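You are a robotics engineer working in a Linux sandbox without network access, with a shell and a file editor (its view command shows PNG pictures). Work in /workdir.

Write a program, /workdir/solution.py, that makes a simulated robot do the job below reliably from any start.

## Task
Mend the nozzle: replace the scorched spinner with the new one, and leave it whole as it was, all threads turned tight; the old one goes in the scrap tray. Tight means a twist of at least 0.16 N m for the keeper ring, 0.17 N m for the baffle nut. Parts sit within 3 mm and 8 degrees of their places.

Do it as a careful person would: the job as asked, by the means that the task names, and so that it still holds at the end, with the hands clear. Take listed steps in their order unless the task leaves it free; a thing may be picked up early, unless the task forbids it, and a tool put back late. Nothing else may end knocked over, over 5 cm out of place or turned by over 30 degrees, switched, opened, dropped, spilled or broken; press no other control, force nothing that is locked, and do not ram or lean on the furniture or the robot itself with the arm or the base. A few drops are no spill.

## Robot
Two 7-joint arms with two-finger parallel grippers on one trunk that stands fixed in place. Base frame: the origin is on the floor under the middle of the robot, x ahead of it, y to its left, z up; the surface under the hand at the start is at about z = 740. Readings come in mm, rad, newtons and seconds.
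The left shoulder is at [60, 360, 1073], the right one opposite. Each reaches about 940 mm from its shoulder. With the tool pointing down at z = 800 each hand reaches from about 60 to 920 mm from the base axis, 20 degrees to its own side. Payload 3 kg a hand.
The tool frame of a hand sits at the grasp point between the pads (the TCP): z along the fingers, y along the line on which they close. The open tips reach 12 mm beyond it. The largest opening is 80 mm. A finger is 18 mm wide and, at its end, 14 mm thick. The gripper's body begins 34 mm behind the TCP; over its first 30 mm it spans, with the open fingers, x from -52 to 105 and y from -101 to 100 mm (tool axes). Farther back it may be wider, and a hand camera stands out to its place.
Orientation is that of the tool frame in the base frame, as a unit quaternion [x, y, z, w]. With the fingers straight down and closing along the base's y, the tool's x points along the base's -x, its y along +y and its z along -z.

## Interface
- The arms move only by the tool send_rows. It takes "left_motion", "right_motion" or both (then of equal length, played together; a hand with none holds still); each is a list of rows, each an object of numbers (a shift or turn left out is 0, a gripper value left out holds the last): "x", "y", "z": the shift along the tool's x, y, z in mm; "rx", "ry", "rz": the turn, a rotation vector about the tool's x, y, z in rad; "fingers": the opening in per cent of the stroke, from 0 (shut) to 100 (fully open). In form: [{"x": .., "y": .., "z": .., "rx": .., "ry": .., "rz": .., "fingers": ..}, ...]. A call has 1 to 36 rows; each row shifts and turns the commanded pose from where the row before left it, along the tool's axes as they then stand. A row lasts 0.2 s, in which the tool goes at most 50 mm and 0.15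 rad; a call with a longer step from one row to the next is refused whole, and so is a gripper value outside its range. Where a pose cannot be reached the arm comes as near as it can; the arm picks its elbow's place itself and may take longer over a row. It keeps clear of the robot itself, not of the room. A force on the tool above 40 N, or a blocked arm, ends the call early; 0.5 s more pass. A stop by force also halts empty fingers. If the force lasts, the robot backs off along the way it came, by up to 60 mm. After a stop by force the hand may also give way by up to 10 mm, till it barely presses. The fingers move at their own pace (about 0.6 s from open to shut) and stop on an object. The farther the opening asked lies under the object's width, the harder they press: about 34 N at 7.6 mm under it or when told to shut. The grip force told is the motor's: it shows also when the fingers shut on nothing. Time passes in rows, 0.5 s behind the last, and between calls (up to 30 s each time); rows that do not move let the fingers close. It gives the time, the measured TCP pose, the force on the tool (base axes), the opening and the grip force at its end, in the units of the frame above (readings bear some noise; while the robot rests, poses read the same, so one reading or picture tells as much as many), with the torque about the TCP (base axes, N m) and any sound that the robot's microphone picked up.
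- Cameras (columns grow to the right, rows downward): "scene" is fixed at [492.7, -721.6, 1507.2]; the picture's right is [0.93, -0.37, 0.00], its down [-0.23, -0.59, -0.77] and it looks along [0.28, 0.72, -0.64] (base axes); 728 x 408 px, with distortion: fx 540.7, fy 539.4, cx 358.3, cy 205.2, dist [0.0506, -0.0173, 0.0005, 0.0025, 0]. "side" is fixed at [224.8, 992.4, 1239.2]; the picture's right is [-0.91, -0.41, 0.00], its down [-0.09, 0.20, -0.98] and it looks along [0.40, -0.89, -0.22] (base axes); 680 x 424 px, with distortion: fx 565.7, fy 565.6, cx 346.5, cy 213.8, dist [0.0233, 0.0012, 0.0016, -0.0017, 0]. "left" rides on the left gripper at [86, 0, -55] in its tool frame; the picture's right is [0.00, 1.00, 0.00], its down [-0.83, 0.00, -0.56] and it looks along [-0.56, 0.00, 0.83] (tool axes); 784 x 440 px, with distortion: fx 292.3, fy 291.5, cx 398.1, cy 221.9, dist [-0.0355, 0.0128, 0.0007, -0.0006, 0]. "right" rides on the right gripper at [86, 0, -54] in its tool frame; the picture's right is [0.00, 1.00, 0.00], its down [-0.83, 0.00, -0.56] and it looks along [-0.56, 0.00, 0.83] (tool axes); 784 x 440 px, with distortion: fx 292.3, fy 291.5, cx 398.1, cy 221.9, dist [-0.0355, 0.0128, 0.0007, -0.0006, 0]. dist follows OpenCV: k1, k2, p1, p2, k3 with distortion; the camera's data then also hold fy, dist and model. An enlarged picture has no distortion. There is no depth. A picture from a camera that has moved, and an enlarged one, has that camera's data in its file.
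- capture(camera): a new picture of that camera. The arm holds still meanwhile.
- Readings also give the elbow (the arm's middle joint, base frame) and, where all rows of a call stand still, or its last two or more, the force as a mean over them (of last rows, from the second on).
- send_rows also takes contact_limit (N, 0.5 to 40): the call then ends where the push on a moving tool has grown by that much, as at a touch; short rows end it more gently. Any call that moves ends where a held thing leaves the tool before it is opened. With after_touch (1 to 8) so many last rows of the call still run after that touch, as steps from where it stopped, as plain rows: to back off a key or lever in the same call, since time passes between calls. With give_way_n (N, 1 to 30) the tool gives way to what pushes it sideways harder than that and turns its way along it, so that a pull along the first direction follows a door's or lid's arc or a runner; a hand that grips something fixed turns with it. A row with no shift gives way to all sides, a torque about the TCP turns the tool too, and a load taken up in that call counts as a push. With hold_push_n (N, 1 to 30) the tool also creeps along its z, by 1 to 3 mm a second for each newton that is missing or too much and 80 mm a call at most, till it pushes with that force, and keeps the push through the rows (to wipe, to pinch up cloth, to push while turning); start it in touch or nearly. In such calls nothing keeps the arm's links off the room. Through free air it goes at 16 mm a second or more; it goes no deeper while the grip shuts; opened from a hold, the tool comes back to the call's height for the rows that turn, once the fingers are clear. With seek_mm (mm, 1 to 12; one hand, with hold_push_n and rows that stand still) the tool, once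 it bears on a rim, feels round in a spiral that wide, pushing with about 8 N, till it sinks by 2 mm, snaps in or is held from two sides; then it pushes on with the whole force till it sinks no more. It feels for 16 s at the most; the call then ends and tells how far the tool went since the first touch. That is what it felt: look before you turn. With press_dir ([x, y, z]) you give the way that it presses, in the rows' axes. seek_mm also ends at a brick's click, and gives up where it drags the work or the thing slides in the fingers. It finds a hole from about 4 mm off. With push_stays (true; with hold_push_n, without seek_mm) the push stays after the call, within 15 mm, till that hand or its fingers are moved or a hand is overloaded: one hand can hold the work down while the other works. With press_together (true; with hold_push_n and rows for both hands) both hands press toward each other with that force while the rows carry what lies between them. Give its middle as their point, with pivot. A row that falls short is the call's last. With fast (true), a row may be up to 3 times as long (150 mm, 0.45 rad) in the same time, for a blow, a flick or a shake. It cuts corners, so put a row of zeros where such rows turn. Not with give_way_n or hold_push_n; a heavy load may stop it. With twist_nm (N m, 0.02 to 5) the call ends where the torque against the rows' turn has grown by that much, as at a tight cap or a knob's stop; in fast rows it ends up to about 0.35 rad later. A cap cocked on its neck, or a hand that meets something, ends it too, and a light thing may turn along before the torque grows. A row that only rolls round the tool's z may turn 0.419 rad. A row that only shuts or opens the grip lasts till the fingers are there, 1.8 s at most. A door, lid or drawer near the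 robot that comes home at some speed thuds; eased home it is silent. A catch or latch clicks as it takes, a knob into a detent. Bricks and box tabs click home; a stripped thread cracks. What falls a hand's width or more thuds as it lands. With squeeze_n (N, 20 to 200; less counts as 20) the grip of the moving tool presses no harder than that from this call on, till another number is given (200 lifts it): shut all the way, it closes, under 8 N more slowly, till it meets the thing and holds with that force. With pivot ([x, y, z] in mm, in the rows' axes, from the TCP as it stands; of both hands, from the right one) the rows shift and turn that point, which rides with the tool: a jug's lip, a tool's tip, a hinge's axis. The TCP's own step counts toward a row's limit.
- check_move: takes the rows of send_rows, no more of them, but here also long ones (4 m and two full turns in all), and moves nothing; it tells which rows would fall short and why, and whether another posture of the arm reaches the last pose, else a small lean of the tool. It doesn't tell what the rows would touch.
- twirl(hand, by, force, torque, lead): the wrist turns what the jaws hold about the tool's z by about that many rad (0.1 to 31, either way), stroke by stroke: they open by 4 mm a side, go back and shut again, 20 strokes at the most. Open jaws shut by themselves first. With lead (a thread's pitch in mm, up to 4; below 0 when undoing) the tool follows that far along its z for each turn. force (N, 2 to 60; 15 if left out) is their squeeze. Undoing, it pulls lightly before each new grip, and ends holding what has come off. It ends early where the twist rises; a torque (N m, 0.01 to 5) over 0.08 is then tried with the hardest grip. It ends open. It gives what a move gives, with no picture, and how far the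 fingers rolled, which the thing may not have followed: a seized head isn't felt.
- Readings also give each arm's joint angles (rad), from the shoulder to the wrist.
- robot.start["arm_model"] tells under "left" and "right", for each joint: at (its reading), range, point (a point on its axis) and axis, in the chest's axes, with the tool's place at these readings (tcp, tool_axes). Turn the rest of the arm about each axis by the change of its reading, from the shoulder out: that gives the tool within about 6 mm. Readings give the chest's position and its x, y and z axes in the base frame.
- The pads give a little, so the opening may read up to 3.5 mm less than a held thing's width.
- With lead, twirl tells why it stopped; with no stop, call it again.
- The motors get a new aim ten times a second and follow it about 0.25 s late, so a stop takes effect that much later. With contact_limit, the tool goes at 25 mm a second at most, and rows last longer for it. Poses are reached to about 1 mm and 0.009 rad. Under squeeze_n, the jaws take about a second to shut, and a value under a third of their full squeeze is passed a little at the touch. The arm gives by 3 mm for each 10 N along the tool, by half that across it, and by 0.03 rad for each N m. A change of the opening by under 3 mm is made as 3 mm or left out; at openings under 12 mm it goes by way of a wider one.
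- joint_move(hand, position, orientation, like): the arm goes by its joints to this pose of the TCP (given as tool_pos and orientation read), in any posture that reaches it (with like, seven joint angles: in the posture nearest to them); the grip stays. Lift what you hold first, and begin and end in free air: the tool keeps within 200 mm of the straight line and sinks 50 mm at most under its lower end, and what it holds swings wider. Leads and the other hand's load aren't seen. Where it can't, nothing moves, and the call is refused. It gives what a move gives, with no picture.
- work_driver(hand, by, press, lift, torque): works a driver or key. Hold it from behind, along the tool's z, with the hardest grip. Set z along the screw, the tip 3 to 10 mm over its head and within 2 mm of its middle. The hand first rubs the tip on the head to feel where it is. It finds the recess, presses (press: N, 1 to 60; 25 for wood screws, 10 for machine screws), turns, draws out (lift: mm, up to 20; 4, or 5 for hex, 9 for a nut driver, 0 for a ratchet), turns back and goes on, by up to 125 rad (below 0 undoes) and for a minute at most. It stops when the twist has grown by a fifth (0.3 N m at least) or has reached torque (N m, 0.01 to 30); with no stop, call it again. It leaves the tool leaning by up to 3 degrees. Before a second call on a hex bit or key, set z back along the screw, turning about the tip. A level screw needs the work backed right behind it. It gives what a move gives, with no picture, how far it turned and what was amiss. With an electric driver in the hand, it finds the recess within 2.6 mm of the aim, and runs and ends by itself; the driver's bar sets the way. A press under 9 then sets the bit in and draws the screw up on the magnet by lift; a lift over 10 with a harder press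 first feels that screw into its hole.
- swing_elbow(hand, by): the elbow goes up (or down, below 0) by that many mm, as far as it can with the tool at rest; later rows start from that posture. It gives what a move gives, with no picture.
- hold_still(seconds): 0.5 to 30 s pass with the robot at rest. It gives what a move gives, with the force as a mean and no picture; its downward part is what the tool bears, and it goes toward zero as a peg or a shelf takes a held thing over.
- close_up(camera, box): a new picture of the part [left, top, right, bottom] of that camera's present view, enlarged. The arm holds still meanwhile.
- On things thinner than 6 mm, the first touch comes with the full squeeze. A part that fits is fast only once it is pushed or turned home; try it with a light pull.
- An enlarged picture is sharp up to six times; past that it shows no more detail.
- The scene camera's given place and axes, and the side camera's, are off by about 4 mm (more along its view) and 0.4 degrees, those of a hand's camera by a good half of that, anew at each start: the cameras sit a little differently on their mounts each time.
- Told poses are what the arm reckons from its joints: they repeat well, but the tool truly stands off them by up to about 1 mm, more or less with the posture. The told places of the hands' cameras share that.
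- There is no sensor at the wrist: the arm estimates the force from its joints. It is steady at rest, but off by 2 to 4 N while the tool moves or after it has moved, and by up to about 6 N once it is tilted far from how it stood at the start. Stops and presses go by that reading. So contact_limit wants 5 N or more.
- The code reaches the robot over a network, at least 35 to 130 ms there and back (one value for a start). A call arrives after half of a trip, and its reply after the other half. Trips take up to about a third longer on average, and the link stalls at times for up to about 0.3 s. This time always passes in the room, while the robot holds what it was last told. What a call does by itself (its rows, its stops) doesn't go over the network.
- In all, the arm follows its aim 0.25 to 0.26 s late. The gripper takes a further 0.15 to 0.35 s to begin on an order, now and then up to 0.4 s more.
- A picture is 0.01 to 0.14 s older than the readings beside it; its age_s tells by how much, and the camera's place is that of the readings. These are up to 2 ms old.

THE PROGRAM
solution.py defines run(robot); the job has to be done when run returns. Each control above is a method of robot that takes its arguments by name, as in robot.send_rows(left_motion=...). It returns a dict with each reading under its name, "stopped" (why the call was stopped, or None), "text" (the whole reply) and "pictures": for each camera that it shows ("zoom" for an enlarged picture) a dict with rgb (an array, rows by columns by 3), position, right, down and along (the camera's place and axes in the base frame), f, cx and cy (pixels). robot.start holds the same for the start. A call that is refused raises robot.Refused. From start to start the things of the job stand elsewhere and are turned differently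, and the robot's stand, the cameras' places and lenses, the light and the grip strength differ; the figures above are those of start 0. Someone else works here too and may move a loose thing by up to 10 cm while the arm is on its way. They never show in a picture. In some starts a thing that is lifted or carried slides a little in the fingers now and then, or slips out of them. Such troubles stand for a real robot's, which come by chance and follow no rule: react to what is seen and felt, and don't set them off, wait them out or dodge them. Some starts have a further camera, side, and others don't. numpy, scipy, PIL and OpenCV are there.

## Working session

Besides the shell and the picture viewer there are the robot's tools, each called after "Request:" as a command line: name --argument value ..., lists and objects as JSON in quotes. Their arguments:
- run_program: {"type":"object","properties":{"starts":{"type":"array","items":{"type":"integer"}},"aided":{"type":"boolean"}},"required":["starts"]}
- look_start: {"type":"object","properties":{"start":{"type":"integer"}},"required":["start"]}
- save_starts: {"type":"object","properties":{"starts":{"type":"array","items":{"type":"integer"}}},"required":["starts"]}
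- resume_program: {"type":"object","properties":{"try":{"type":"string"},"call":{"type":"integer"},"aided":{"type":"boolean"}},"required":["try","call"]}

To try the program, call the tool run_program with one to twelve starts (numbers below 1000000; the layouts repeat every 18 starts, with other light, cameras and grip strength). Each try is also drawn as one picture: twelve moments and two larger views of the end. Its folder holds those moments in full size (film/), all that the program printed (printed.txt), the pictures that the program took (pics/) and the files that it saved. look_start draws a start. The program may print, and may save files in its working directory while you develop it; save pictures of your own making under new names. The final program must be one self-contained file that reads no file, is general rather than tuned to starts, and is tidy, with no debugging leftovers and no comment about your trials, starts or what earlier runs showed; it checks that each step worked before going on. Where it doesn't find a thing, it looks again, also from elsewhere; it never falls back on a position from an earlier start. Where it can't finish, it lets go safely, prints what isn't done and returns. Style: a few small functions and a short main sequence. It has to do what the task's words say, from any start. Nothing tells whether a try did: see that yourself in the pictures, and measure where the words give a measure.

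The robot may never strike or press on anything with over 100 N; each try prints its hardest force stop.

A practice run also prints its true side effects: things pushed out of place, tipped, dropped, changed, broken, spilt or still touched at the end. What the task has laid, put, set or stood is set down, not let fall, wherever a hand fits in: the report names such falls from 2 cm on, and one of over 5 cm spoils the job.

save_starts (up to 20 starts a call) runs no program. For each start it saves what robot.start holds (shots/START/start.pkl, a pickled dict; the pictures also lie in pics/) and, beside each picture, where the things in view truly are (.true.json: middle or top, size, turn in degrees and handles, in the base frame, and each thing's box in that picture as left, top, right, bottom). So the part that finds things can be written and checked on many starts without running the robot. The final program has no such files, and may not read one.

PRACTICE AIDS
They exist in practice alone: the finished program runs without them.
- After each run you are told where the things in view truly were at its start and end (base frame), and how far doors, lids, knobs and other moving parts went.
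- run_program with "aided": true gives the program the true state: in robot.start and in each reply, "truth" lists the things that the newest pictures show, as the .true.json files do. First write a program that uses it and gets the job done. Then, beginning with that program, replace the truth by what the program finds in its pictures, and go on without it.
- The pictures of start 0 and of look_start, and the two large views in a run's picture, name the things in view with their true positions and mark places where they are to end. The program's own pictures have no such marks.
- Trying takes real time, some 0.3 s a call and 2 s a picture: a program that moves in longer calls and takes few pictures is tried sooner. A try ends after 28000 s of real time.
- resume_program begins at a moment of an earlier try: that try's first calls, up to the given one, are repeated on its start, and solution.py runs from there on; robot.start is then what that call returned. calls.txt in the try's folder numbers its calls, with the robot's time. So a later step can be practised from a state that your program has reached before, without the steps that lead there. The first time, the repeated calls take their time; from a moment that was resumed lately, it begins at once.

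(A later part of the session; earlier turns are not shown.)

```bash
cd /workdir && sed -n 520,1045p solution.py
```

```text
    rest(bench, bench.other(hand))
    return hand


def attitudes(hand):
    for lean in LEANS:
        for yaw in hand.middle_yaw + np.arange(-2.7, 2.71, 0.15):
            yield yaw, lean, attitude(yaw, lean)


def choose(bench, hand, part, poses, least_room=-6):
    """Of the poses (cost, TCP, yaw, lean), the best one that has room round it and is in reach."""
    balls, rated = bench.obstacles(but=part), []
    for cost, tcp, yaw, lean in poses:
        stops, axes = way_up(bench, hand, tcp, yaw, lean), attitude(yaw, lean)
        path = np.r_[np.linspace(tcp, stops[1][0], 5), np.linspace(stops[1][0], stops[2][0], 10)]
        room = clearance(hand, path, axes, part.width + 16, balls, bench.table)
        stretch = level(path - 190 * axes[:, 2], hand.shoulder).max()
        if room > least_room and stretch < 805:
            facing = bearing(tcp - hand.shoulder)
            cost += 10 * abs(lean) + 3 * (lean != 0) + 2 * abs(yaw - facing) + abs(stretch - 600) / 50
            rated.append((cost + (200 - 20 * room if room < 1 else -min(room, 14)), stops))
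    start = way_up(bench, hand, hand.aim, hand.yaw(), hand.lean())[1:]
    higher, lower = (0, 10) if hand.load else (part.width / 2 + 5, 0)
    for _, ((tcp, yaw, lean), corner, (top, _, _)) in sorted(rated, key=FIRST)[:80]:
        if hand.reaches([*start, (top + higher * UP, yaw, lean), corner, (tcp - lower * UP, yaw, lean)]):
            return tcp, yaw, lean
    raise Mishap('no pose of the hand has room there')


def by_wall(bench, part, lean):
    """Off the nozzle the rubber bumper stays round only if it is held by its wall."""
    return part is bench.bumper and part.axis[2] == 1 and lean == 0 and not bench.on_nozzle(part)


def plan_grip(bench, hand, part, least_room=-6):
    """A grip across the part's axis that lets the hand right it; if there is no room, by its faces."""
    middle, back = part.at + part.middle(part.axis), part.grip - part.height / 2
    if bench.on_nozzle(part):
        yaw = (bearing(part.axis) + np.pi / 2) % np.pi - np.pi / 2
        return middle + back * part.axis[2] * UP, yaw, 0.0
    poses = []
    for yaw, lean, axes in attitudes(hand):
        tcp = middle - (back if part.axis[2] == 1 else 8) * axes[:, 2]
        tcp[2] = max(tcp[2], bench.table + 2 + TIP * np.cos(lean) + 9 * np.sin(abs(lean)))
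        if by_wall(bench, part, lean):
            tcp = part.at + (part.height + 1) * UP + (part.width - WALL) / 2 * axes[:, 1]
        skew = abs(part.axis @ axes[:, 1])
        cost = 150 * sum(np.hypot(yaw - y, lean - l) < 0.4 for y, l in part.tried)
        if skew < 0.08:
            righted = max(attitude(0, later)[2] @ (part.axis @ axes) for later in LEANS)
            poses.append((cost - 100 * righted, tcp, yaw, lean))
        elif skew > 0.75:
            poses.append((cost + 220 - 100 * skew, tcp, yaw, lean))
    return choose(bench, hand, part, poses, least_room)


def plan_release(bench, hand, spot):
    """A pose in which the held part rests on the spot, as upright as it can."""
    load, poses = hand.load, []
    for yaw, lean, axes in attitudes(hand):
        axis = axes @ load.axis
        poses.append((-1000 * axis[2], spot + load.part.middle(axis) - axes @ load.middle, yaw, lean))
    return choose(bench, hand, load.part, poses)


# ---------------------------------------------------------------- finding things

def survey(bench):
    """Wide pictures of the bench, from one lookout after another."""
    hand = use(bench, bench.right)
    for x, y in LOOKOUTS:
        travel(bench, hand, np.array([x, y, bench.table + 340]), 0.0, 0.15)
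        if hand.gap < 78:
            hand.open(80)
        view = hand.look()
        bench.bare = bench.bare | is_bare(tint(view, bench.table, bench_map(bench.table)))
        note_tray(bench, view)
        yield view


def note_tray(bench, view):
    """Note where the tray is, if the picture shows all of it."""
    middle, turn, shown = tray_outline(view, bench.table)
    whole = 0.95 < shown < 1.25
    if whole:
        bench.tray = middle, turn
    return whole


def leaflet_balls(bench):
    """The leaflet leans back over ground at the far edge of the map that was never seen bare."""
    points = bench_map(bench.table)
    covered = 1 - cv2.morphologyEx(np.uint8(bench.bare), cv2.MORPH_OPEN, np.ones((12, 12)))
    for middle in [bench.foot, *(bench.tray or [])[:1]]:
        covered[level(points, middle) < 88] = 0
    patches = cv2.connectedComponents(covered)[1]
    depth = 2 * cv2.distanceTransform(covered * np.isin(patches, patches[-1]), cv2.DIST_L2, 3)[::8, ::8]
    tops = (points[::8, ::8] + (1.4 * depth[..., None] - 16) * UP)[(depth > 4) & (depth < 160)]
    return np.c_[tops, np.full(len(tops), 12)]


def best_pose(view, part, guess, reach, upright, lying):
    """Score, place and axis of the part near the guess; in doubt it rests as it last did."""
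    axes = [UP] + [-UP] * bool(part.under and not upright)
    poses = [(*fit([view], part, guess, reach, axis), axis) for axis in axes]
    if lying:
        span = 180 if part.axis[2] else 78
        turns, places = bearing(part.axis) + np.radians(range(-span, span, 3)), grid(guess, reach, 1.5)
        poses.append(fit_tilted([view], part, [(heading(turn), places) for turn in turns], (2, 2, 0)))
    return max(poses, key=lambda pose: pose[0] + 0.045 * (pose[2][2] == part.axis[2]))


def guesses(bench, wide, before, part, height):
    """Places in a wide picture that are worth a closer look, and whether a thing is new there."""
    known = [(other.at + other.middle(other.axis), np.hypot(other.width, other.height) / 2 + 3)
             for other in bench.parts if other is not part and other.at is not None]
    for place in likely_places(wide, bench.table, part, height):
        if all(level(place, middle) > radius for middle, radius in known):
            yield place, False
    if before:
        known += [(bench.foot + up * UP, 42) for up in (125, 165)]
        yield from ((place, True) for place in changed_places(wide, before, bench.table, part, known))


def search(bench, part, height):
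    """The best sighting (margin, place, axis) on the bench of a part that rests at that height."""
    raised, best = height > bench.table, UNSEEN
    reach = (14, 14, 4 * raised)
    for wide, before in zip_longest(survey(bench), bench.before):
        for guess, fresh in guesses(bench, wide, before, part, height):
            if (level(guess, bench.leaflet[:, :3]) < 30).sum() > 8:
                continue
            view = bench.right.close_up(wide, part, guess, reach)
            score, place, axis = best_pose(view, part, guess, reach, raised, fresh)
            if part in (bench.old, bench.new):
                score *= is_scorched(wide, bench.table, part, place, axis) == (part is bench.old)
            least = SEEN + (0.05 if raised else -0.07 if fresh else 0.25)
            best = max(best, (score - least, place, axis), key=FIRST)
        if best[0] > SURE:
            break
    return best


def look_round(bench, part):
    """The best sighting, from three sides, of a part on the nozzle: level, or cocked on the stem."""
    hand, guess, views = use(bench, bench.right), bench.seat(part) + 16 * UP, []
    for yaw in (1.0, 0.0, -1.0):
        travel(bench, hand, bench.foot + (HEAD_TOP + 65) * UP, yaw)
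        views.append(hand.close_up(hand.look(), part, guess, 15))
    heights, offsets = grid(guess, (0, 0, 18), 1.5)[0], np.arange(1.5, 18, 1.5)[:, None, None]
    trials = [(np.cos(tilt) * UP + np.sin(tilt) * heading(turn), heights + offsets * heading(turn))
              for tilt in np.radians(range(11, 57, 5)) for turn in np.radians(range(0, 360, 8))]
    poses = fit_tilted(views, part, trials, (2, 2, 2)), (*fit(views, part, guess, (1, 1, 18)), UP)
    score, place, axis = max(poses, key=FIRST)
    return score - SEEN + 0.15, place, axis


def inspect(bench, hand, part):
    """Look for the part from over its last place; True if it is there."""
    seated, guess, reach = bench.on_nozzle(part), part.at, (14, 14, 0)
    if seated:
        rise = 8 + part.height / 5
        guess, reach = bench.seat(part) + (rise - 3) * UP, (0.8, 2, rise)
        travel(bench, hand, bench.seat(part) + (part.height + 55) * UP, 0.0)
    else:
        tcp, yaw, lean = plan_grip(bench, hand, part)
        pose = np.array([*part.at[:2], clear_height(bench, hand)]), yaw, 0.0
        if part.axis[2] == 1 or not hand.reaches([pose]):
            pose = tcp - 55 * attitude(yaw, lean)[:, 2], yaw, lean
        travel(bench, hand, *pose)
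    view = hand.close_up(hand.look(), part, guess, reach)
    score, place, axis = best_pose(view, part, guess, reach, seated, part.axis[2] == 0)
    if score < SEEN - (0.1 if seated or axis[2] == 0 else 0):
        return False
    part.at, part.axis = np.array([*bench.foot[:2], place[2]]) if seated else place, axis
    return True


def nearest_hand(bench, place):
    if level(place, bench.right.shoulder) < max(REACH, level(place, bench.left.shoulder)):
        return bench.right
    return bench.left


def pick_hand(bench, part, first):
    """The hand that is to take the part: the first choice, unless only the other one has room."""
    first = bench.right if bench.on_nozzle(part) else first or nearest_hand(bench, part.at)
    for least_room in (1, -6):
        for hand in (first, bench.other(first)):
            with suppress(Mishap):
                plan_grip(bench, use(bench, hand), part, least_room)
                return hand
    raise Mishap('neither hand can get at it')


def find(bench, part, first=None):
    """Measure the part, wherever it is now, and return the hand that is to take it."""
    for _ in range(3):
        if part.at is not None and not bench.cocked(part):
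            hand = pick_hand(bench, part, first)
            if inspect(bench, hand, part):
                return hand
        first, last = None, part.at
        sighting = search(bench, part, bench.table)
        if sighting[0] <= SURE:
            sighting = max(sighting, look_round(bench, part), key=FIRST)
        _, part.at, part.axis = sighting
        if part.at is not None and (bench.cocked(part) or last is not None and level(last, part.at) < 5):
            return pick_hand(bench, part, None)
    raise Mishap('it is nowhere to be seen')


def see_nozzle(bench, hand):
    """Where the hand's camera takes the bumper to sit."""
    bumper = bench.bumper
    guess = search(bench, bumper, bench.table + bumper.seat)[1]
    if guess is None:
        raise Mishap('the nozzle is nowhere to be seen')
    views, top = [], HEAD_TOP - bumper.seat
    for over in (60, 22):
        travel(bench, hand, guess + (top + over) * UP, 0.0)
        views.append(hand.close_up(hand.look(), bumper, guess, 10))
    bore = bench.nut.top[0][0], top, ALL
    score, place = fit(views, replace(bumper, top=(*bumper.top, bore)), guess, (9, 9, 6))
    if score < SEEN - 0.1:
        raise Mishap('the head of the nozzle is not clear to see')
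    return place


def feel_nozzle(bench, hand, top):
    """Touch the nut from above and pinch it both ways, for the nozzle's height and axis."""
    nut, views = bench.nut, []
    hand.open(0)
    if not hand.feel(top, step=1.5, contact_limit=6):
        raise Mishap('the top of the nozzle was not felt')
    top[2] = hand.position[2] - TIP
    for yaw, across in ((np.pi / 2, 0), (0.0, 1)):
        hand.move(top + 60 * UP, yaw)
        hand.open(nut.width + 20)
        views.append(hand.look())
        hand.move(top + (nut.grip - nut.height) * UP, step=5, contact_limit=10)
        hand.close(nut.width)
        top[across] = hand.position[across]
        hand.open(nut.width + 20)
        hand.move(hand.aim + 25 * UP)
    bench.foot = top - HEAD_TOP * UP
    bench.table, bench.handle = bench.foot[2], handle_direction(views, bench.foot)


# ---------------------------------------------------------------- handling

def grasp(bench, hand, part):
    """Close the fingers on a part that has just been found."""
    tcp, yaw, lean = plan_grip(bench, hand, part)
    axes, wall = attitude(yaw, lean), by_wall(bench, part, lean)
    axis, width = part.axis @ axes, WALL if wall else part.width
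    part.tried.append((yaw, lean))
    hand.open(width + 15)
    travel(bench, hand, tcp - 55 * axes[:, 2], yaw, lean)
    if hand.follow([(tcp, yaw, lean)], step=4, contact_limit=8) and np.linalg.norm(hand.position - tcp) > 6:
        raise Mishap('the fingers met something')
    if abs(axis[1]) > 0.5:
        axis, width = np.array([0, np.sign(axis[1]), 0]), part.height
    hand.close(width, give=width / 2 if part is bench.bumper else 3.5)
    middle = (part.at + part.middle(part.axis) - hand.position) @ axes
    middle[1] = -(part.width - WALL) / 2 - 0.8 if wall else 0
    hand.load, part.tried = Load(part, width, middle, axis), []


def turn_left(part, rise):
    """The turn that moves a threaded part by `rise`, and a little more."""
    return min(31, 4 + 2 * np.pi * max(rise, 0) / part.pitch)


def unscrew(bench, hand, part):
    """Turn the gripped part up its thread until it follows a light pull."""
    free = bench.seat(part) + (part.grip + part.thread) * UP
    rise, load, hand.load = free[2] - part.at[2] - part.grip, hand.load, None
    for _ in range(8):
        rise += hand.twirl(by=-turn_left(part, rise), lead=-part.pitch) * part.pitch / (2 * np.pi)
        if 'come off' not in hand.text:
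            hand.open(part.width + 12)
            hand.move(free - max(rise, 0) * UP, lean=0.0, step=5, contact_limit=10)
            if rise > 0.3:
                continue
            hand.close(part.width)
            if hand.feel(hand.aim + 9 * UP, step=1, contact_limit=12):
                hand.open(part.width + 12)
                hand.move(free, lean=0.0, step=5, contact_limit=10)
                continue
        hand.load = load
        return
    raise Mishap('it does not come off its thread')


def lift(bench, hand, part):
    """Take the gripped part off the nozzle, or off the bench."""
    if bench.on_nozzle(part):
        if part.pitch and not bench.cocked(part):
            unscrew(bench, hand, part)
        part.fast = False
        if hand.feel(np.array([*hand.aim[:2], clear_height(bench, hand)]), step=5, contact_limit=30):
            hand.open(part.width + 12)
            raise Mishap('it does not come off')
    else:
        hand.move(hand.aim - 20 * hand.aim_axes[:, 2], step=10)


def free_spot(bench, part, hands):
    """A bare place near the nozzle, with room for the hands that will work there."""
    points = bench_map(bench.table)
    room = 2 * cv2.distanceTransform(np.pad(np.uint8(bench.bare), 1), cv2.DIST_L2, 3)[1:-1, 1:-1]
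    lacks = [90 - room, 190 - level(points, bench.foot), (points[..., 0] - bench.foot[0]) / 4]
    for other in bench.parts:
        if other is not part and other.at is not None:
            lacks.append((135 if bench.bumper in (part, other) else 95) - level(points, other.at))
    for hand in hands:
        lacks.append(np.abs(level(points, hand.shoulder) - 540) - 160)
    if bench.tray:
        lacks.append(160 - level(points, bench.tray[0]))
    cost = level(points, bench.foot) + 30 * np.maximum(np.max(lacks, 0), 0)
    return points.reshape(-1, 3)[cost.argmin()]


def set_down(bench, hand, spot):
    """Lower the held part till it rests on the spot, and let go."""
    tcp, yaw, lean = plan_release(bench, hand, spot)
    axes, load = attitude(yaw, lean), hand.load
    travel(bench, hand, tcp - 16 * axes[:, 2], yaw, lean)
    if not hand.feel(tcp - 10 * UP, step=2, contact_limit=6):
        raise Mishap('the bench was not felt')
    axis = axes @ load.axis
    load.part.at = np.array([*(hand.position + axes @ load.middle)[:2], spot[2]])
    load.part.axis = UP if axis[2] > 0.6 else heading(bearing(axis))
    hand.open(load.width + 12)
    hand.move(hand.aim - 30 * axes[:, 2], step=10)


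def park(bench, hand, also=None):
    set_down(bench, hand, free_spot(bench, hand.load.part, {hand, also or bench.right}))


def slide(hand, part, guess):
    """How far the held part has slid down in the fingers from where it should be."""
    score, place = fit([hand.close_up(hand.look(), part, guess, 6)], part, guess, (1, 1, 6))
    if score < SEEN - 0.2:
        raise Mishap('it does not sit well in the fingers')
    return guess[2] - place[2] if score > SEEN and guess[2] - place[2] > 1.5 else 0


def insert(bench, hand, part):
    """Lower the held part over the nozzle's axis as far as it goes, and let go."""
    offset = attitude(0.0) @ hand.load.middle - part.middle(UP)
    travel(bench, hand, bench.foot + (HEAD_TOP + 20) * UP - offset, 0.0)
    if part is bench.bumper:    # the finger inside it stops just over the nut
        end = lowest = bench.foot + (HEAD_TOP + TIP + 2) * UP - offset * (1, 1, 0)
    else:
        offset[2] -= slide(hand, part, hand.position + offset)
        end = bench.seat(part) + part.thread * UP - offset
        lowest = end - 3 * UP
    hand.move(bench.foot + (HEAD_TOP + 8) * UP - offset, step=5)
    hand.feel(lowest, step=2, contact_limit=6)
    if hand.position[2] > end[2] + 1.8:
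        hand.send([{}] * 3, resync=True, hold_push_n=8, seek_mm=5)
    if hand.position[2] > end[2] + 4:
        hand.move(hand.aim + 10 * UP, step=5)
        raise Mishap('it does not go over the stem')
    part.at, part.fast = bench.seat(part), False
    hand.open(hand.gap + 12)


def tighten(bench, hand, part):
    """Turn the gripped part down its thread until the twist asked for is felt twice."""
    home = bench.seat(part) + part.grip * UP
    rise, firm, idle, hand.load = part.at[2] - bench.seat(part)[2], 0, 0, None
    while firm < 2:
        if idle == len(TWISTS):
            raise Mishap('it does not turn tight')
        rolled = hand.twirl(by=turn_left(part, rise), lead=part.pitch, torque=TWISTS[idle])
        if 'torque asked for' in hand.text:
            firm += 1
        elif rise <= 0 or rolled < 1:
            idle += 1
        rise -= rolled * part.pitch / (2 * np.pi)
        hand.move(home + max(rise, 0) * UP, lean=0.0, step=5, contact_limit=10)
    part.fast = True


def press_home(bench, hand, part):
    """Push the gripped bumper down until it snaps onto its seat."""
    firm = hand.feel(hand.aim - 16 * UP, step=1, contact_limit=24)
    part.fast = firm or 'snap' in hand.text
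    hand.open(80)


def empty_hands(bench):
    """After a mishap: set down what is still held, and lift the hands clear."""
    for hand in (bench.right, bench.left):
        if hand.load and hand.load.part.fast:
            hand.open(hand.load.width + 12)
        elif hand.load:
            park(bench, hand)
        if hand.aim[2] < clear_height(bench, hand):
            hand.open(hand.opening)
            rise_clear(bench, hand)


# ---------------------------------------------------------------- the job

def find_nozzle(bench):
    """See and feel the nozzle, and set the hand's camera right by the difference."""
    hand = bench.right
    seen = see_nozzle(bench, hand)
    feel_nozzle(bench, hand, seen + (HEAD_TOP - bench.bumper.seat) * UP)
    hand.camera_shift = hand.camera_shift + (bench.seat(bench.bumper) - seen) @ attitude(0.0)
    for part in bench.parts[:-1]:
        part.at, part.fast = bench.seat(part), True
    return True


def take_stock(bench, part):
    """Picture the bench as it stands, and find the part on it."""
    bench.before = list(survey(bench))
    bench.leaflet = leaflet_balls(bench)
    _, part.at, part.axis = search(bench, part, bench.table)
    if part.at is None:
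        raise Mishap('it is nowhere to be seen')
    return True


def take_off(bench, part):
    """Done once the part is seen on the bench."""
    hand = find(bench, part)
    if not bench.on_nozzle(part):
        return True
    grasp(bench, hand, part)
    lift(bench, hand, part)
    park(bench, hand)


def scrap(bench, part):
    """Done once the part is seen in the tray. It changes hands by way of the bench."""
    if not bench.tray and not any(bench.tray for _ in survey(bench)):
        raise Mishap('the tray is nowhere to be seen')
    bringer = nearest_hand(bench, bench.tray[0])
    near = part.at is not None and level(part.at, bringer.shoulder) < 780
    hand = find(bench, part, bringer if near else None)
    if level(part.at, bench.tray[0]) < 50:
        return True
    grasp(bench, hand, part)
    lift(bench, hand, part)
    if hand is not bringer:
        return park(bench, hand, also=bringer)
    toward = bearing(bench.tray[0] - hand.shoulder)
    lookout = bench.tray[0] - 90 * heading(toward)
    travel(bench, hand, np.array([*lookout[:2], clear_height(bench, hand)]), toward)
    if not note_tray(bench, hand.look()):
        bench.tray = None
        raise Mishap('the tray is not where it was')
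    set_down(bench, hand, bench.tray[0])


def put_on(bench, part):
    """Done once the part is seen on its seat, and was turned tight or pressed home if it needs that."""
    hand = find(bench, part)
    if not bench.on_nozzle(part) or bench.cocked(part):
        grasp(bench, hand, part)
        lift(bench, hand, part)
        ready = hand is bench.right and hand.load.axis[2] < -0.999
        return insert(bench, hand, part) if ready else park(bench, hand)
    rise = part.at[2] - bench.seat(part)[2]
    if rise < 2.3 and (part.fast or not (part.pitch or part is bench.bumper)):
        return True
    grasp(bench, hand, part)
    if part is bench.bumper and rise < 5:
        press_home(bench, hand, part)
    elif part.pitch and not part.fast:
        tighten(bench, hand, part)
    else:
        lift(bench, hand, part)
        park(bench, hand)


def withdraw(bench):
    empty_hands(bench)
    for hand in (bench.right, bench.left):
        rest(bench, hand)
    return True


def until_done(bench, words, step, *parts):
    """Repeat a step until it finds nothing left to do, tidying up after each mishap."""
    mishaps, untidy = 0, False
    for _ in range(16):
        try:
            if untidy:
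                empty_hands(bench)
            untidy = False
            if mishaps >= 6:
                break
            if step(bench, *parts):
                return True
        except (Mishap, bench.robot.Refused) as mishap:
            print(f'{words}: {mishap}')
            mishaps, untidy = mishaps + 1, True
    return False


def run(robot):
    bench = Bench(robot)
    head = [bench.bumper, bench.nut, bench.disc, bench.keeper]
    steps = [('find the nozzle', find_nozzle),
             ('find the new spinner', take_stock, bench.new),
             *((f'take off the {part.name}', take_off, part) for part in head),
             ('scrap the scorched spinner', scrap, bench.old),
             *((f'put on the {part.name}', put_on, part) for part in [bench.new, *reversed(head)])]
    while steps and until_done(bench, *steps[0]):
        steps.pop(0)
    until_done(bench, 'withdraw the hands', withdraw)
    for words, *_ in steps:
        print('Not done:', words)
```

Request:
run_program --starts '[300,301,302,303,304,305,306,307,308,309,310,311]' --aided false

```text
start 300: the program ran to its end; ended at 1108 s after 381 calls; force stops 0; side effects: none; picture: runs/041_start300/film.png
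truly, at the start (base frame, mm): spinner middle [517.0, 83.0, 748.0], turned 5.0 degrees; baffle disc middle [660.0, -40.0, 909.0], turned -20.0 degrees; keeper ring middle [660.0, -40.0, 897.0], turned -20.0 degrees; baffle nut middle [660.0, -40.0, 919.0], turned -20.0 degrees; rubber bumper middle [660.0, -40.0, 883.0], turned -20.0 degrees; scorched spinner middle [660.0, -40.0, 888.0], turned -20.0 degrees; scrap top [728.0, 221.0, 744.0], turned -76.0 degrees; scrap tray middle [728.0, 221.0, 755.0], turned -76.0 degrees
truly, at the end (base frame, mm): spinner middle [660.0, -40.0, 888.0], turned -38.0 degrees; baffle disc middle [660.0, -40.0, 909.0], turned -20.0 degrees; keeper ring middle [660.0, -40.0, 897.0], turned 160.0 degrees; baffle nut middle [660.0, -40.0, 919.0], turned 144.0 degrees; rubber bumper middle [660.0, -40.0, 883.0], turned -61.0 degrees; scorched spinner middle [736.0, 218.0, 752.0], turned 51.0 degrees; scrap top [728.0, 221.0, 744.0], turned -76.0 degrees
take off the baffle nut: it slipped out of the fingers
scrap the scorched spinner: it slipped out of the fingers

start 301: the program ran to its end; ended at 1062 s after 335 calls; force stops 0; side effects: none; picture: runs/041_start301/film.png
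truly, at the start (base frame, mm): spinner middle [571.0, 131.0, 748.0], turned 45.0 degrees; baffle disc middle [660.0, -90.0, 909.0], turned -20.0 degrees; keeper ring middle [660.0, -90.0, 897.0], turned -20.0 degrees; baffle nut middle [660.0, -90.0, 919.0], turned -20.0 degrees; rubber bumper middle [660.0, -90.0, 883.0], turned -20.0 degrees; scrap top [718.0, 156.0, 744.0], turned -110.0 degrees
truly, at the end (base frame, mm): spinner middle [660.0, -90.0, 888.0], turned 2.0 degrees; baffle disc middle [660.0, -91.0, 909.0], turned -20.0 degrees; keeper ring middle [660.0, -90.0, 897.0], turned -14.0 degrees; baffle nut middle [660.0, -90.0, 919.0], turned 145.0 degrees; rubber bumper middle [660.0, -90.0, 883.0], turned -17.0 degrees; scorched spinner middle [721.0, 156.0, 752.0], turned 5.0 degrees; scrap top [718.0, 156.0, 744.0], turned -110.0 degrees

start 302: the program ran to its end; ended at 1243 s after 341 calls; force stops 0; side effects: none; picture: runs/041_start302/film.png
truly, at the start (base frame, mm): spinner middle [626.0, 7.0, 748.0], turned -69.0 degrees; baffle disc middle [710.0, -90.0, 909.0], turned -20.0 degrees; keeper ring middle [710.0, -90.0, 897.0], turned -20.0 degrees; baffle nut middle [710.0, -90.0, 919.0], turned -20.0 degrees; rubber bumper middle [710.0, -90.0, 883.0], turned -20.0 degrees; scrap top [762.0, 191.0, 744.0], turned -58.0 degrees; scrap tray middle [762.0, 191.0, 755.0], turned -58.0 degrees
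truly, at the end (base frame, mm): spinner middle [710.0, -90.0, 888.0], turned -69.0 degrees; baffle disc middle [710.0, -90.0, 909.0], turned -20.0 degrees; keeper ring middle [710.0, -90.0, 897.0], turned 159.0 degrees; baffle nut middle [710.0, -90.0, 919.0], turned 142.0 degrees; rubber bumper middle [710.0, -90.0, 883.0], turned -21.0 degrees; scorched spinner middle [768.0, 188.0, 752.0], turned 50.0 degrees; scrap top [762.0, 191.0, 744.0], turned -58.0 degrees

start 303: the program ran to its end; ended at 1226 s after 611 calls; force stops 0; side effects: none; picture: runs/041_start303/film.png
truly, at the start (base frame, mm): spinner middle [451.0, -130.0, 748.0], turned 122.0 degrees; baffle disc middle [660.0, -190.0, 909.0], turned -20.0 degrees; keeper ring middle [660.0, -190.0, 897.0], turned -20.0 degrees; baffle nut middle [660.0, -190.0, 919.0], turned -20.0 degrees; rubber bumper middle [660.0, -190.0, 883.0], turned -20.0 degrees; scrap top [739.0, 68.0, 744.0], turned -70.0 degrees; scrap tray middle [739.0, 68.0, 755.0], turned -70.0 degrees
truly, at the end (base frame, mm): spinner middle [660.0, -190.0, 888.0], turned 99.0 degrees; baffle disc middle [661.0, -189.0, 909.0], turned -20.0 degrees; keeper ring middle [660.0, -190.0, 897.0], turned -6.0 degrees; baffle nut middle [660.0, -190.0, 919.0], turned 144.0 degrees; rubber bumper middle [660.0, -190.0, 883.0], turned -8.0 degrees; scorched spinner middle [743.0, 71.0, 752.0], turned 155.0 degrees; scrap top [739.0, 69.0, 744.0], turned -70.0 degrees
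take off the rubber bumper: it slipped out of the fingers
put on the rubber bumper: it slipped out of the fingers
put on the rubber bumper: the arm does not reach there
put on the rubber bumper: the arm does not reach there
put on the rubber bumper: the arm does not reach there
put on the rubber bumper: the arm does not reach there

start 304: the program ran to its end; ended at 1091 s after 334 calls; force stops 0; side effects: none; picture: runs/041_start304/film.png
truly, at the start (base frame, mm): spinner middle [629.0, -176.0, 748.0], turned -114.0 degrees; baffle disc middle [710.0, -90.0, 909.0], turned -20.0 degrees; keeper ring middle [710.0, -90.0, 897.0], turned -20.0 degrees; baffle nut middle [710.0, -90.0, 919.0], turned -20.0 degrees; rubber bumper middle [710.0, -90.0, 883.0], turned -20.0 degrees; scrap top [719.0, 81.0, 744.0], turned 103.0 degrees; scrap tray middle [719.0, 81.0, 755.0], turned 103.0 degrees
truly, at the end (base frame, mm): spinner middle [710.0, -89.0, 888.0], turned -114.0 degrees; baffle disc middle [710.0, -90.0, 909.0], turned -20.0 degrees; keeper ring middle [710.0, -90.0, 897.0], turned 162.0 degrees; baffle nut middle [710.0, -90.0, 919.0], turned 142.0 degrees; rubber bumper middle [710.0, -90.0, 883.0], turned -30.0 degrees; scorched spinner middle [721.0, 85.0, 752.0], turned 23.0 degrees; scrap top [719.0, 81.0, 744.0], turned 103.0 degrees

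start 305: the program ran to its end; ended at 1101 s after 352 calls; force stops 0; side effects: none; picture: runs/041_start305/film.png
truly, at the start (base frame, mm): spinner middle [697.0, 81.0, 748.0], turned -50.0 degrees; baffle disc middle [760.0, -40.0, 909.0], turned -20.0 degrees; keeper ring middle [760.0, -40.0, 897.0], turned -20.0 degrees; baffle nut middle [760.0, -40.0, 919.0], turned -20.0 degrees; rubber bumper middle [760.0, -40.0, 883.0], turned -20.0 degrees; scrap top [804.0, 217.0, 744.0], turned -56.0 degrees
truly, at the end (base frame, mm): spinner middle [760.0, -40.0, 888.0], turned -127.0 degrees; baffle disc middle [761.0, -40.0, 909.0], turned -20.0 degrees; keeper ring middle [760.0, -40.0, 897.0], turned 160.0 degrees; baffle nut middle [760.0, -40.0, 919.0], turned 143.0 degrees; rubber bumper middle [760.0, -40.0, 883.0], turned -8.0 degrees; scorched spinner middle [802.0, 213.0, 768.0], turned -56.0 degrees; scrap top [806.0, 218.0, 744.0], turned -56.0 degrees

start 306: the program ran to its end; ended at 1144 s after 384 calls; force stops 0; side effects: none; picture: runs/041_start306/film.png
truly, at the start (base frame, mm): spinner middle [686.0, -49.0, 748.0], turned -42.0 degrees; baffle disc middle [760.0, -190.0, 909.0], turned -20.0 degrees; keeper ring middle [760.0, -190.0, 897.0], turned -20.0 degrees; baffle nut middle [760.0, -190.0, 919.0], turned -20.0 degrees; rubber bumper middle [760.0, -190.0, 883.0], turned -20.0 degrees; scrap top [828.0, -34.0, 744.0], turned 116.0 degrees
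truly, at the end (base frame, mm): spinner middle [760.0, -190.0, 888.0], turned -42.0 degrees; baffle disc middle [760.0, -189.0, 909.0], turned 89.0 degrees; keeper ring middle [760.0, -190.0, 897.0], turned -177.0 degrees; baffle nut middle [760.0, -190.0, 919.0], turned 143.0 degrees; rubber bumper middle [760.0, -190.0, 883.0], turned -28.0 degrees; scorched spinner middle [829.0, -36.0, 752.0], turned -6.0 degrees; scrap top [827.0, -35.0, 744.0], turned 117.0 degrees
take off the rubber bumper: it slipped out of the fingers
take off the baffle disc: it slipped out of the fingers
scrap the scorched spinner: the arm does not reach there
put on the baffle disc: it slipped out of the fingers

start 307: the program ran to its end; ended at 1060 s after 352 calls; force stops 0; side effects: none; picture: runs/041_start307/film.png
truly, at the start (base frame, mm): spinner middle [618.0, -155.0, 748.0], turned 56.0 degrees; baffle disc middle [660.0, -40.0, 909.0], turned -20.0 degrees; keeper ring middle [660.0, -40.0, 897.0], turned -20.0 degrees; baffle nut middle [660.0, -40.0, 919.0], turned -20.0 degrees; rubber bumper middle [660.0, -40.0, 883.0], turned -20.0 degrees; scrap top [549.0, 99.0, 744.0], turned -51.0 degrees
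truly, at the end (base frame, mm): spinner middle [660.0, -40.0, 888.0], turned 134.0 degrees; baffle disc middle [660.0, -39.0, 909.0], turned -20.0 degrees; keeper ring middle [660.0, -40.0, 897.0], turned 131.0 degrees; baffle nut middle [660.0, -40.0, 919.0], turned 143.0 degrees; rubber bumper middle [660.0, -40.0, 883.0], turned -33.0 degrees; scorched spinner middle [553.0, 100.0, 752.0], turned -5.0 degrees; scrap top [549.0, 99.0, 744.0], turned -51.0 degrees
put on the rubber bumper: it slipped out of the fingers

start 308: the program ran to its end; ended at 1135 s after 368 calls; force stops 0; side effects: none; picture: runs/041_start308/film.png
truly, at the start (base frame, mm): spinner middle [653.0, -28.0, 748.0], turned -59.0 degrees; baffle disc middle [660.0, -140.0, 909.0], turned -20.0 degrees; keeper ring middle [660.0, -140.0, 897.0], turned -20.0 degrees; baffle nut middle [660.0, -140.0, 919.0], turned -20.0 degrees; rubber bumper middle [660.0, -140.0, 883.0], turned -20.0 degrees; scrap top [788.0, 103.0, 744.0], turned -65.0 degrees
truly, at the end (base frame, mm): spinner middle [660.0, -140.0, 888.0], turned 179.0 degrees; baffle disc middle [660.0, -140.0, 909.0], turned 1.0 degrees; keeper ring middle [660.0, -140.0, 897.0], turned 161.0 degrees; baffle nut middle [660.0, -140.0, 919.0], turned 144.0 degrees; rubber bumper middle [660.0, -140.0, 883.0], turned -12.0 degrees; scorched spinner middle [793.0, 102.0, 752.0], turned 15.0 degrees; scrap top [788.0, 103.0, 744.0], turned -65.0 degrees

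start 309: the program ran to its end; ended at 1093 s after 385 calls; force stops 0; side effects: none; picture: runs/041_start309/film.png
truly, at the start (base frame, mm): spinner middle [651.0, 12.0, 748.0], turned 10.0 degrees; baffle disc middle [760.0, -140.0, 909.0], turned -20.0 degrees; keeper ring middle [760.0, -140.0, 897.0], turned -20.0 degrees; baffle nut middle [760.0, -140.0, 919.0], turned -20.0 degrees; rubber bumper middle [760.0, -140.0, 883.0], turned -20.0 degrees; scrap top [802.0, 82.0, 744.0], turned 155.0 degrees
truly, at the end (base frame, mm): spinner middle [761.0, -139.0, 888.0], turned -25.0 degrees; baffle disc middle [759.0, -140.0, 909.0], turned -20.0 degrees; keeper ring middle [760.0, -140.0, 897.0], turned 161.0 degrees; baffle nut middle [760.0, -140.0, 919.0], turned 144.0 degrees; rubber bumper middle [760.0, -140.0, 883.0], turned -37.0 degrees; scorched spinner middle [805.0, 80.0, 752.0], turned -83.0 degrees; scrap top [803.0, 82.0, 744.0], turned 155.0 degrees
scrap the scorched spinner: it slipped out of the fingers

start 310: the program ran to its end; ended at 1135 s after 385 calls; force stops 0; side effects: none; picture: runs/041_start310/film.png
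truly, at the start (base frame, mm): spinner middle [712.0, -22.0, 748.0], turned -114.0 degrees; baffle disc middle [660.0, -140.0, 909.0], turned -20.0 degrees; keeper ring middle [660.0, -140.0, 897.0], turned -20.0 degrees; baffle nut middle [660.0, -140.0, 919.0], turned -20.0 degrees; rubber bumper middle [660.0, -140.0, 883.0], turned -20.0 degrees; scrap top [721.0, 114.0, 744.0], turned -103.0 degrees
truly, at the end (base frame, mm): spinner middle [660.0, -140.0, 888.0], turned 151.0 degrees; baffle disc middle [660.0, -140.0, 909.0], turned -20.0 degrees; keeper ring middle [660.0, -140.0, 897.0], turned -145.0 degrees; baffle nut middle [660.0, -140.0, 919.0], turned 144.0 degrees; rubber bumper middle [660.0, -140.0, 883.0], turned -15.0 degrees; scorched spinner middle [724.0, 116.0, 752.0], turned 178.0 degrees; scrap top [721.0, 114.0, 744.0], turned -103.0 degrees
take off the keeper ring: it slipped out of the fingers

start 311: the program ran to its end; ended at 1088 s after 336 calls; force stops 0; side effects: none; picture: runs/041_start311/film.png
truly, at the start (base frame, mm): spinner middle [743.0, -39.0, 748.0], turned -11.0 degrees; baffle disc middle [710.0, -140.0, 909.0], turned -20.0 degrees; keeper ring middle [710.0, -140.0, 897.0], turned -20.0 degrees; baffle nut middle [710.0, -140.0, 919.0], turned -20.0 degrees; rubber bumper middle [710.0, -140.0, 883.0], turned -20.0 degrees; scrap top [575.0, 9.0, 744.0], turned 135.0 degrees
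truly, at the end (base frame, mm): spinner middle [711.0, -139.0, 888.0], turned 67.0 degrees; baffle disc middle [710.0, -139.0, 909.0], turned -20.0 degrees; keeper ring middle [710.0, -140.0, 897.0], turned 161.0 degrees; baffle nut middle [710.0, -140.0, 919.0], turned 144.0 degrees; rubber bumper middle [710.0, -140.0, 883.0], turned -39.0 degrees; scorched spinner middle [576.0, 10.0, 752.0], turned 58.0 degrees; scrap top [575.0, 9.0, 744.0], turned 135.0 degrees
```

View /workdir/runs/041_start305/film.png

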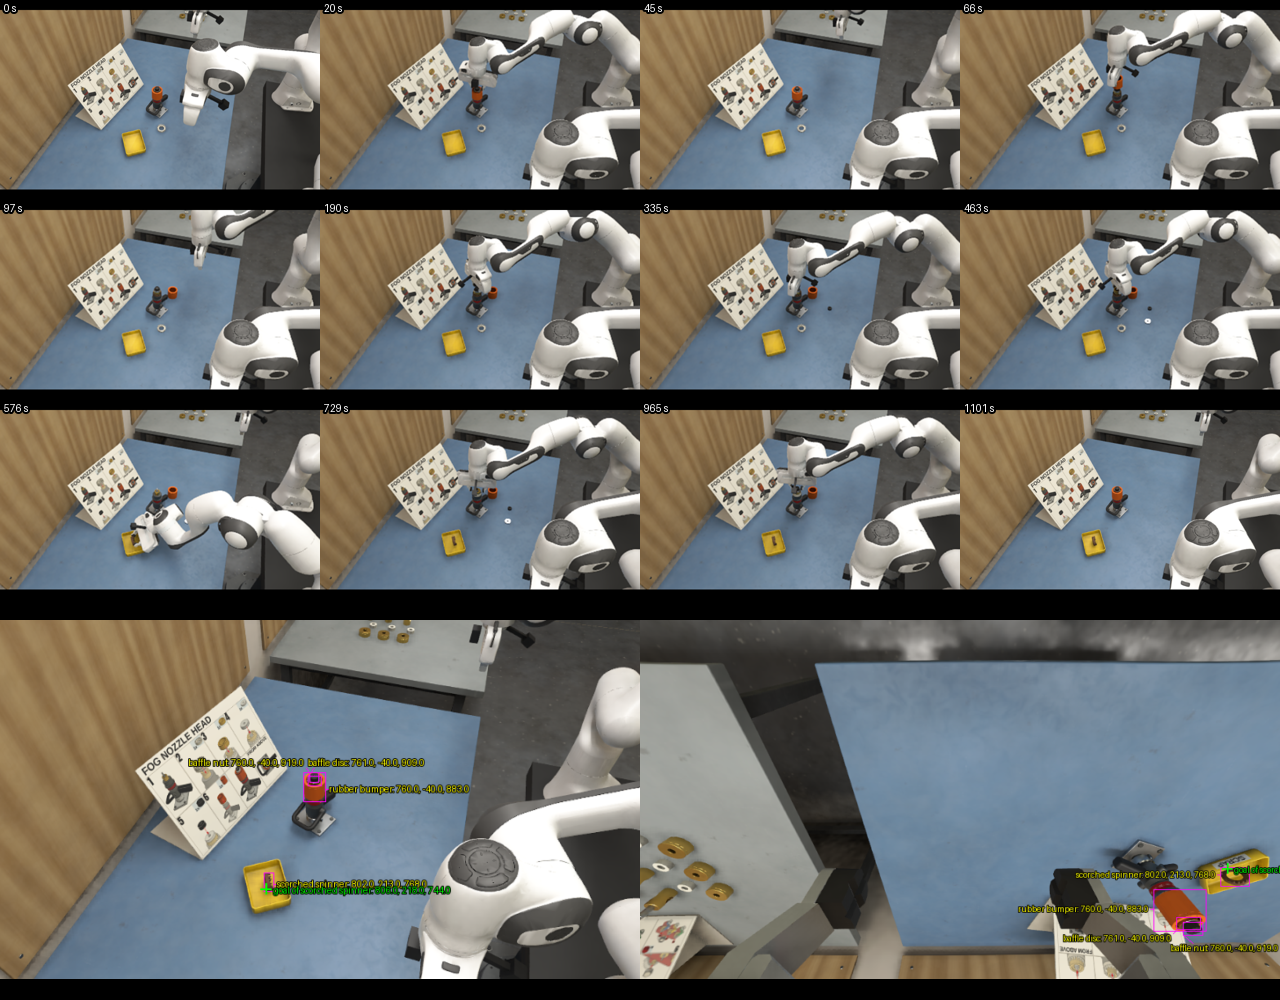

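View /workdir/runs/041_start303/film.png

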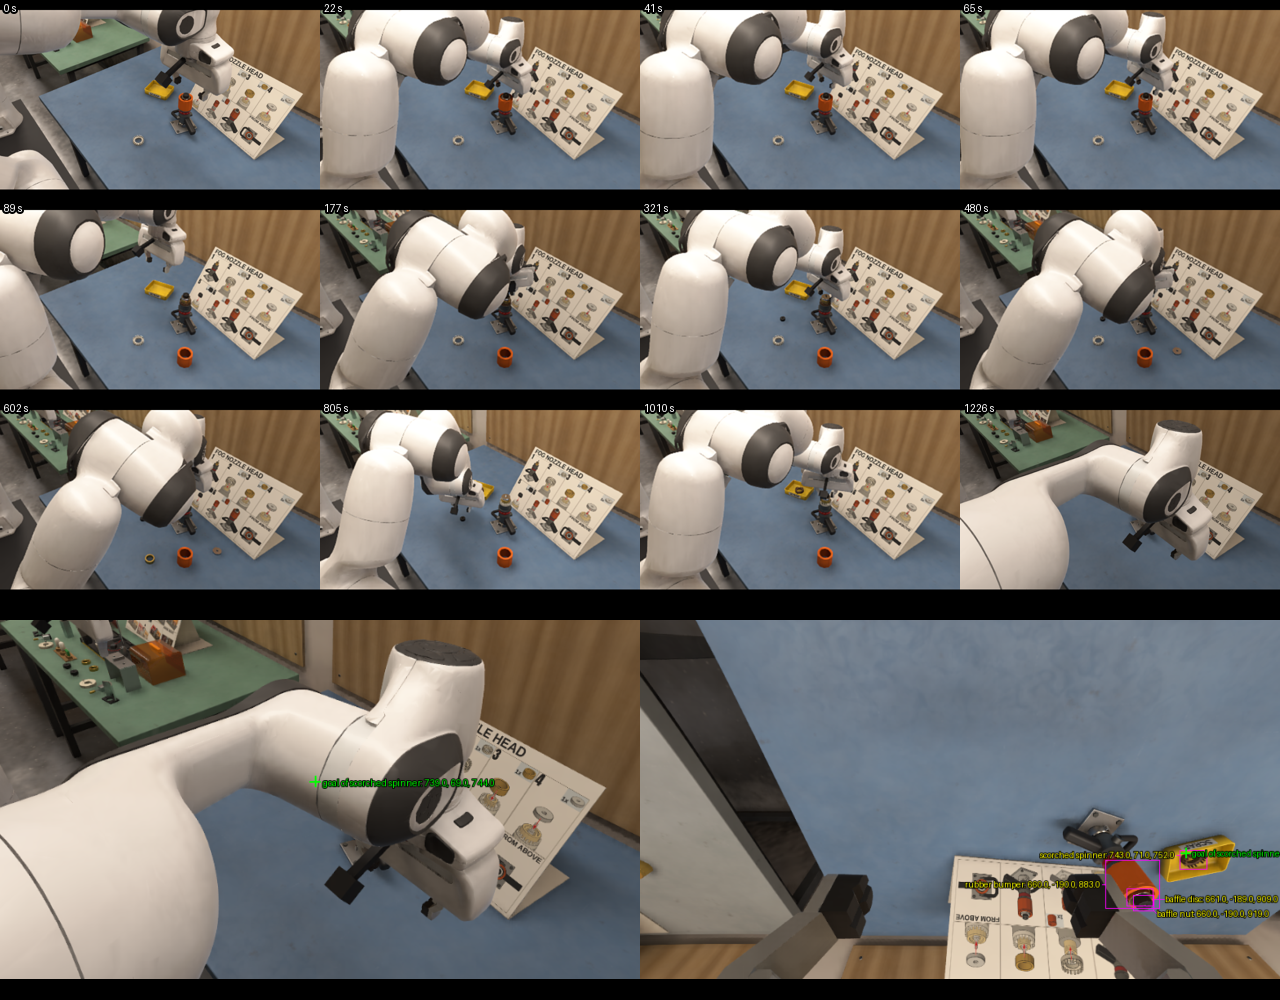

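```bash
cd /workdir && ls runs/041_start305 runs/041_start305/pics | head -120; head -c 1500 runs/041_start305/calls.txt; ls *.py
```

```text
runs/041_start305:
calls.txt
film
film.png
pics
printed.txt
solution.py

runs/041_start305/pics:
000_left.json
000_left.png
000_right.json
000_right.png
000_scene.json
000_scene.png
000_side.json
000_side.png
003_right.json
003_right.png
004_zoom.json
004_zoom.png
007_right.json
007_right.png
008_zoom.json
008_zoom.png
010_right.json
010_right.png
011_zoom.json
011_zoom.png
017_right.json
017_right.png
026_right.json
026_right.png
035_right.json
035_right.png
037_right.json
037_right.png
040_right.json
040_right.png
042_right.json
042_right.png
044_right.json
044_right.png
047_right.json
047_right.png
048_zoom.json
048_zoom.png
049_zoom.json
049_zoom.png
050_zoom.json
050_zoom.png
052_right.json
052_right.png
053_zoom.json
053_zoom.png
076_right.json
076_right.png
077_zoom.json
077_zoom.png
082_right.json
082_right.png
083_zoom.json
083_zoom.png
084_zoom.json
084_zoom.png
085_zoom.json
085_zoom.png
086_zoom.json
086_zoom.png
092_right.json
092_right.png
093_zoom.json
093_zoom.png
096_right.json
096_right.png
097_zoom.json
097_zoom.png
125_right.json
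125_right.png
126_zoom.json
126_zoom.png
129_right.json
129_right.png
130_zoom.json
130_zoom.png
148_right.json
148_right.png
149_zoom.json
149_zoom.png
152_right.json
152_right.png
153_zoom.json
153_zoom.png
175_right.json
175_right.png
176_zoom.json
176_zoom.png
180_right.json
180_right.png
181_zoom.json
181_zoom.png
201_left.json
201_left.png
202_zoom.json
202_zoom.png
214_left.json
214_left.png
228_left.json
228_left.png
229_zoom.json
229_zoom.png
235_right.json
235_right.png
236_zoom.json
236_zoom.png
246_right.json
246_right.png
247_zoom.json
247_zoom.png
252_right.json
1 2.0 s send_rows
2 3.3 s send_rows
3 3.4 s capture
4 3.8 s close_up
5 5.7 s send_rows
6 5.8 s capture
7 5.8 s close_up
8 8.0 s send_rows
9 8.0 s capture
10 8.1 s close_up
11 9.9 s send_rows
12 13.1 s send_rows
13 16.1 s send_rows
14 17.3 s send_rows
15 17.3 s capture
16 20.3 s send_rows
17 21.9 s send_rows
18 23.5 s send_rows
19 24.2 s send_rows
20 27.2 s send_rows
21 27.9 s send_rows
22 28.0 s capture
23 30.9 s send_rows
24 32.6 s send_rows
25 34.2 s send_rows
26 34.9 s send_rows
27 37.7 s send_rows
28 39.7 s send_rows
29 39.8 s capture
30 41.7 s send_rows
31 41.7 s capture
32 44.7 s send_rows
33 44.8 s capture
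34 46.9 s send_rows
35 46.9 s capture
36 49.1 s send_rows
37 49.1 s capture
38 50.5 s send_rows
39 50.5 s capture
40 50.8 s close_up
41 50.9 s close_up
42 51.1 s close_up
43 53.9 s send_rows
44 53.9 s capture
45 54.0 s close_up
46 55.0 s send_rows
47 56.5 s send_rows
48 59.9 s send_rows
49 61.5 s send_rows
50 65.7 s send_rows
51 66.1 s check_move
52 68.4 s send_rows
53 76.9 s send_rows
54 77.9 s send_rows
55 80.4 s send_rows
56 81.6 s send_rows
57 82.9 s send_rows
58 83.2 s check_move
59 83.6 s check_move
60 85.7 s send_rows
61 86.7 s send_rows
62 91.6 s send_rows
63 91.7 s capture
64 91.8 s close_up
65 93.8 s send_rows
66 95.5 s send_rows
67 96.7 s send_rows
68 96.7 s capture
69 97.1 s close_up
70 97.2 s close_up
71 97.4 s close_up
72 97.6 s close_up
73 98.6 s check_move
74 99.0 s check_move
75 100.5 s send_rows
76 105.5 s send_rows
77 105.5 s capture
78 105.6 s clobase.py
debug.py
dv.py
e1.py
e10.py
e11.py
e2.py
e3.py
e4.py
e40.py
e41.py
e42.py
e43.py
e44.py
e45.py
e5.py
e6.py
e7.py
e8.py
e9.py
ed.py
ev.py
final_035.py
fv.py
h1.py
h10.py
h2.py
h3.py
h4.py
h5.py
h6.py
h7.py
h8.py
h9.py
main.py
main_v1.py
main_v2.py
main_v3.py
main_v4.py
mont.py
solution.py
t1.py
t10.py
t11.py
t12.py
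t13.py
t14.py
t15.py
t16.py
t17.py
t18.py
t19.py
t2.py
t20.py
t21.py
t3.py
t4.py
t40.py
t41.py
t42.py
t43.py
t44.py
t45.py
t5.py
t6.py
t7.py
t8.py
t9.py
v1.py
vis0.py
```

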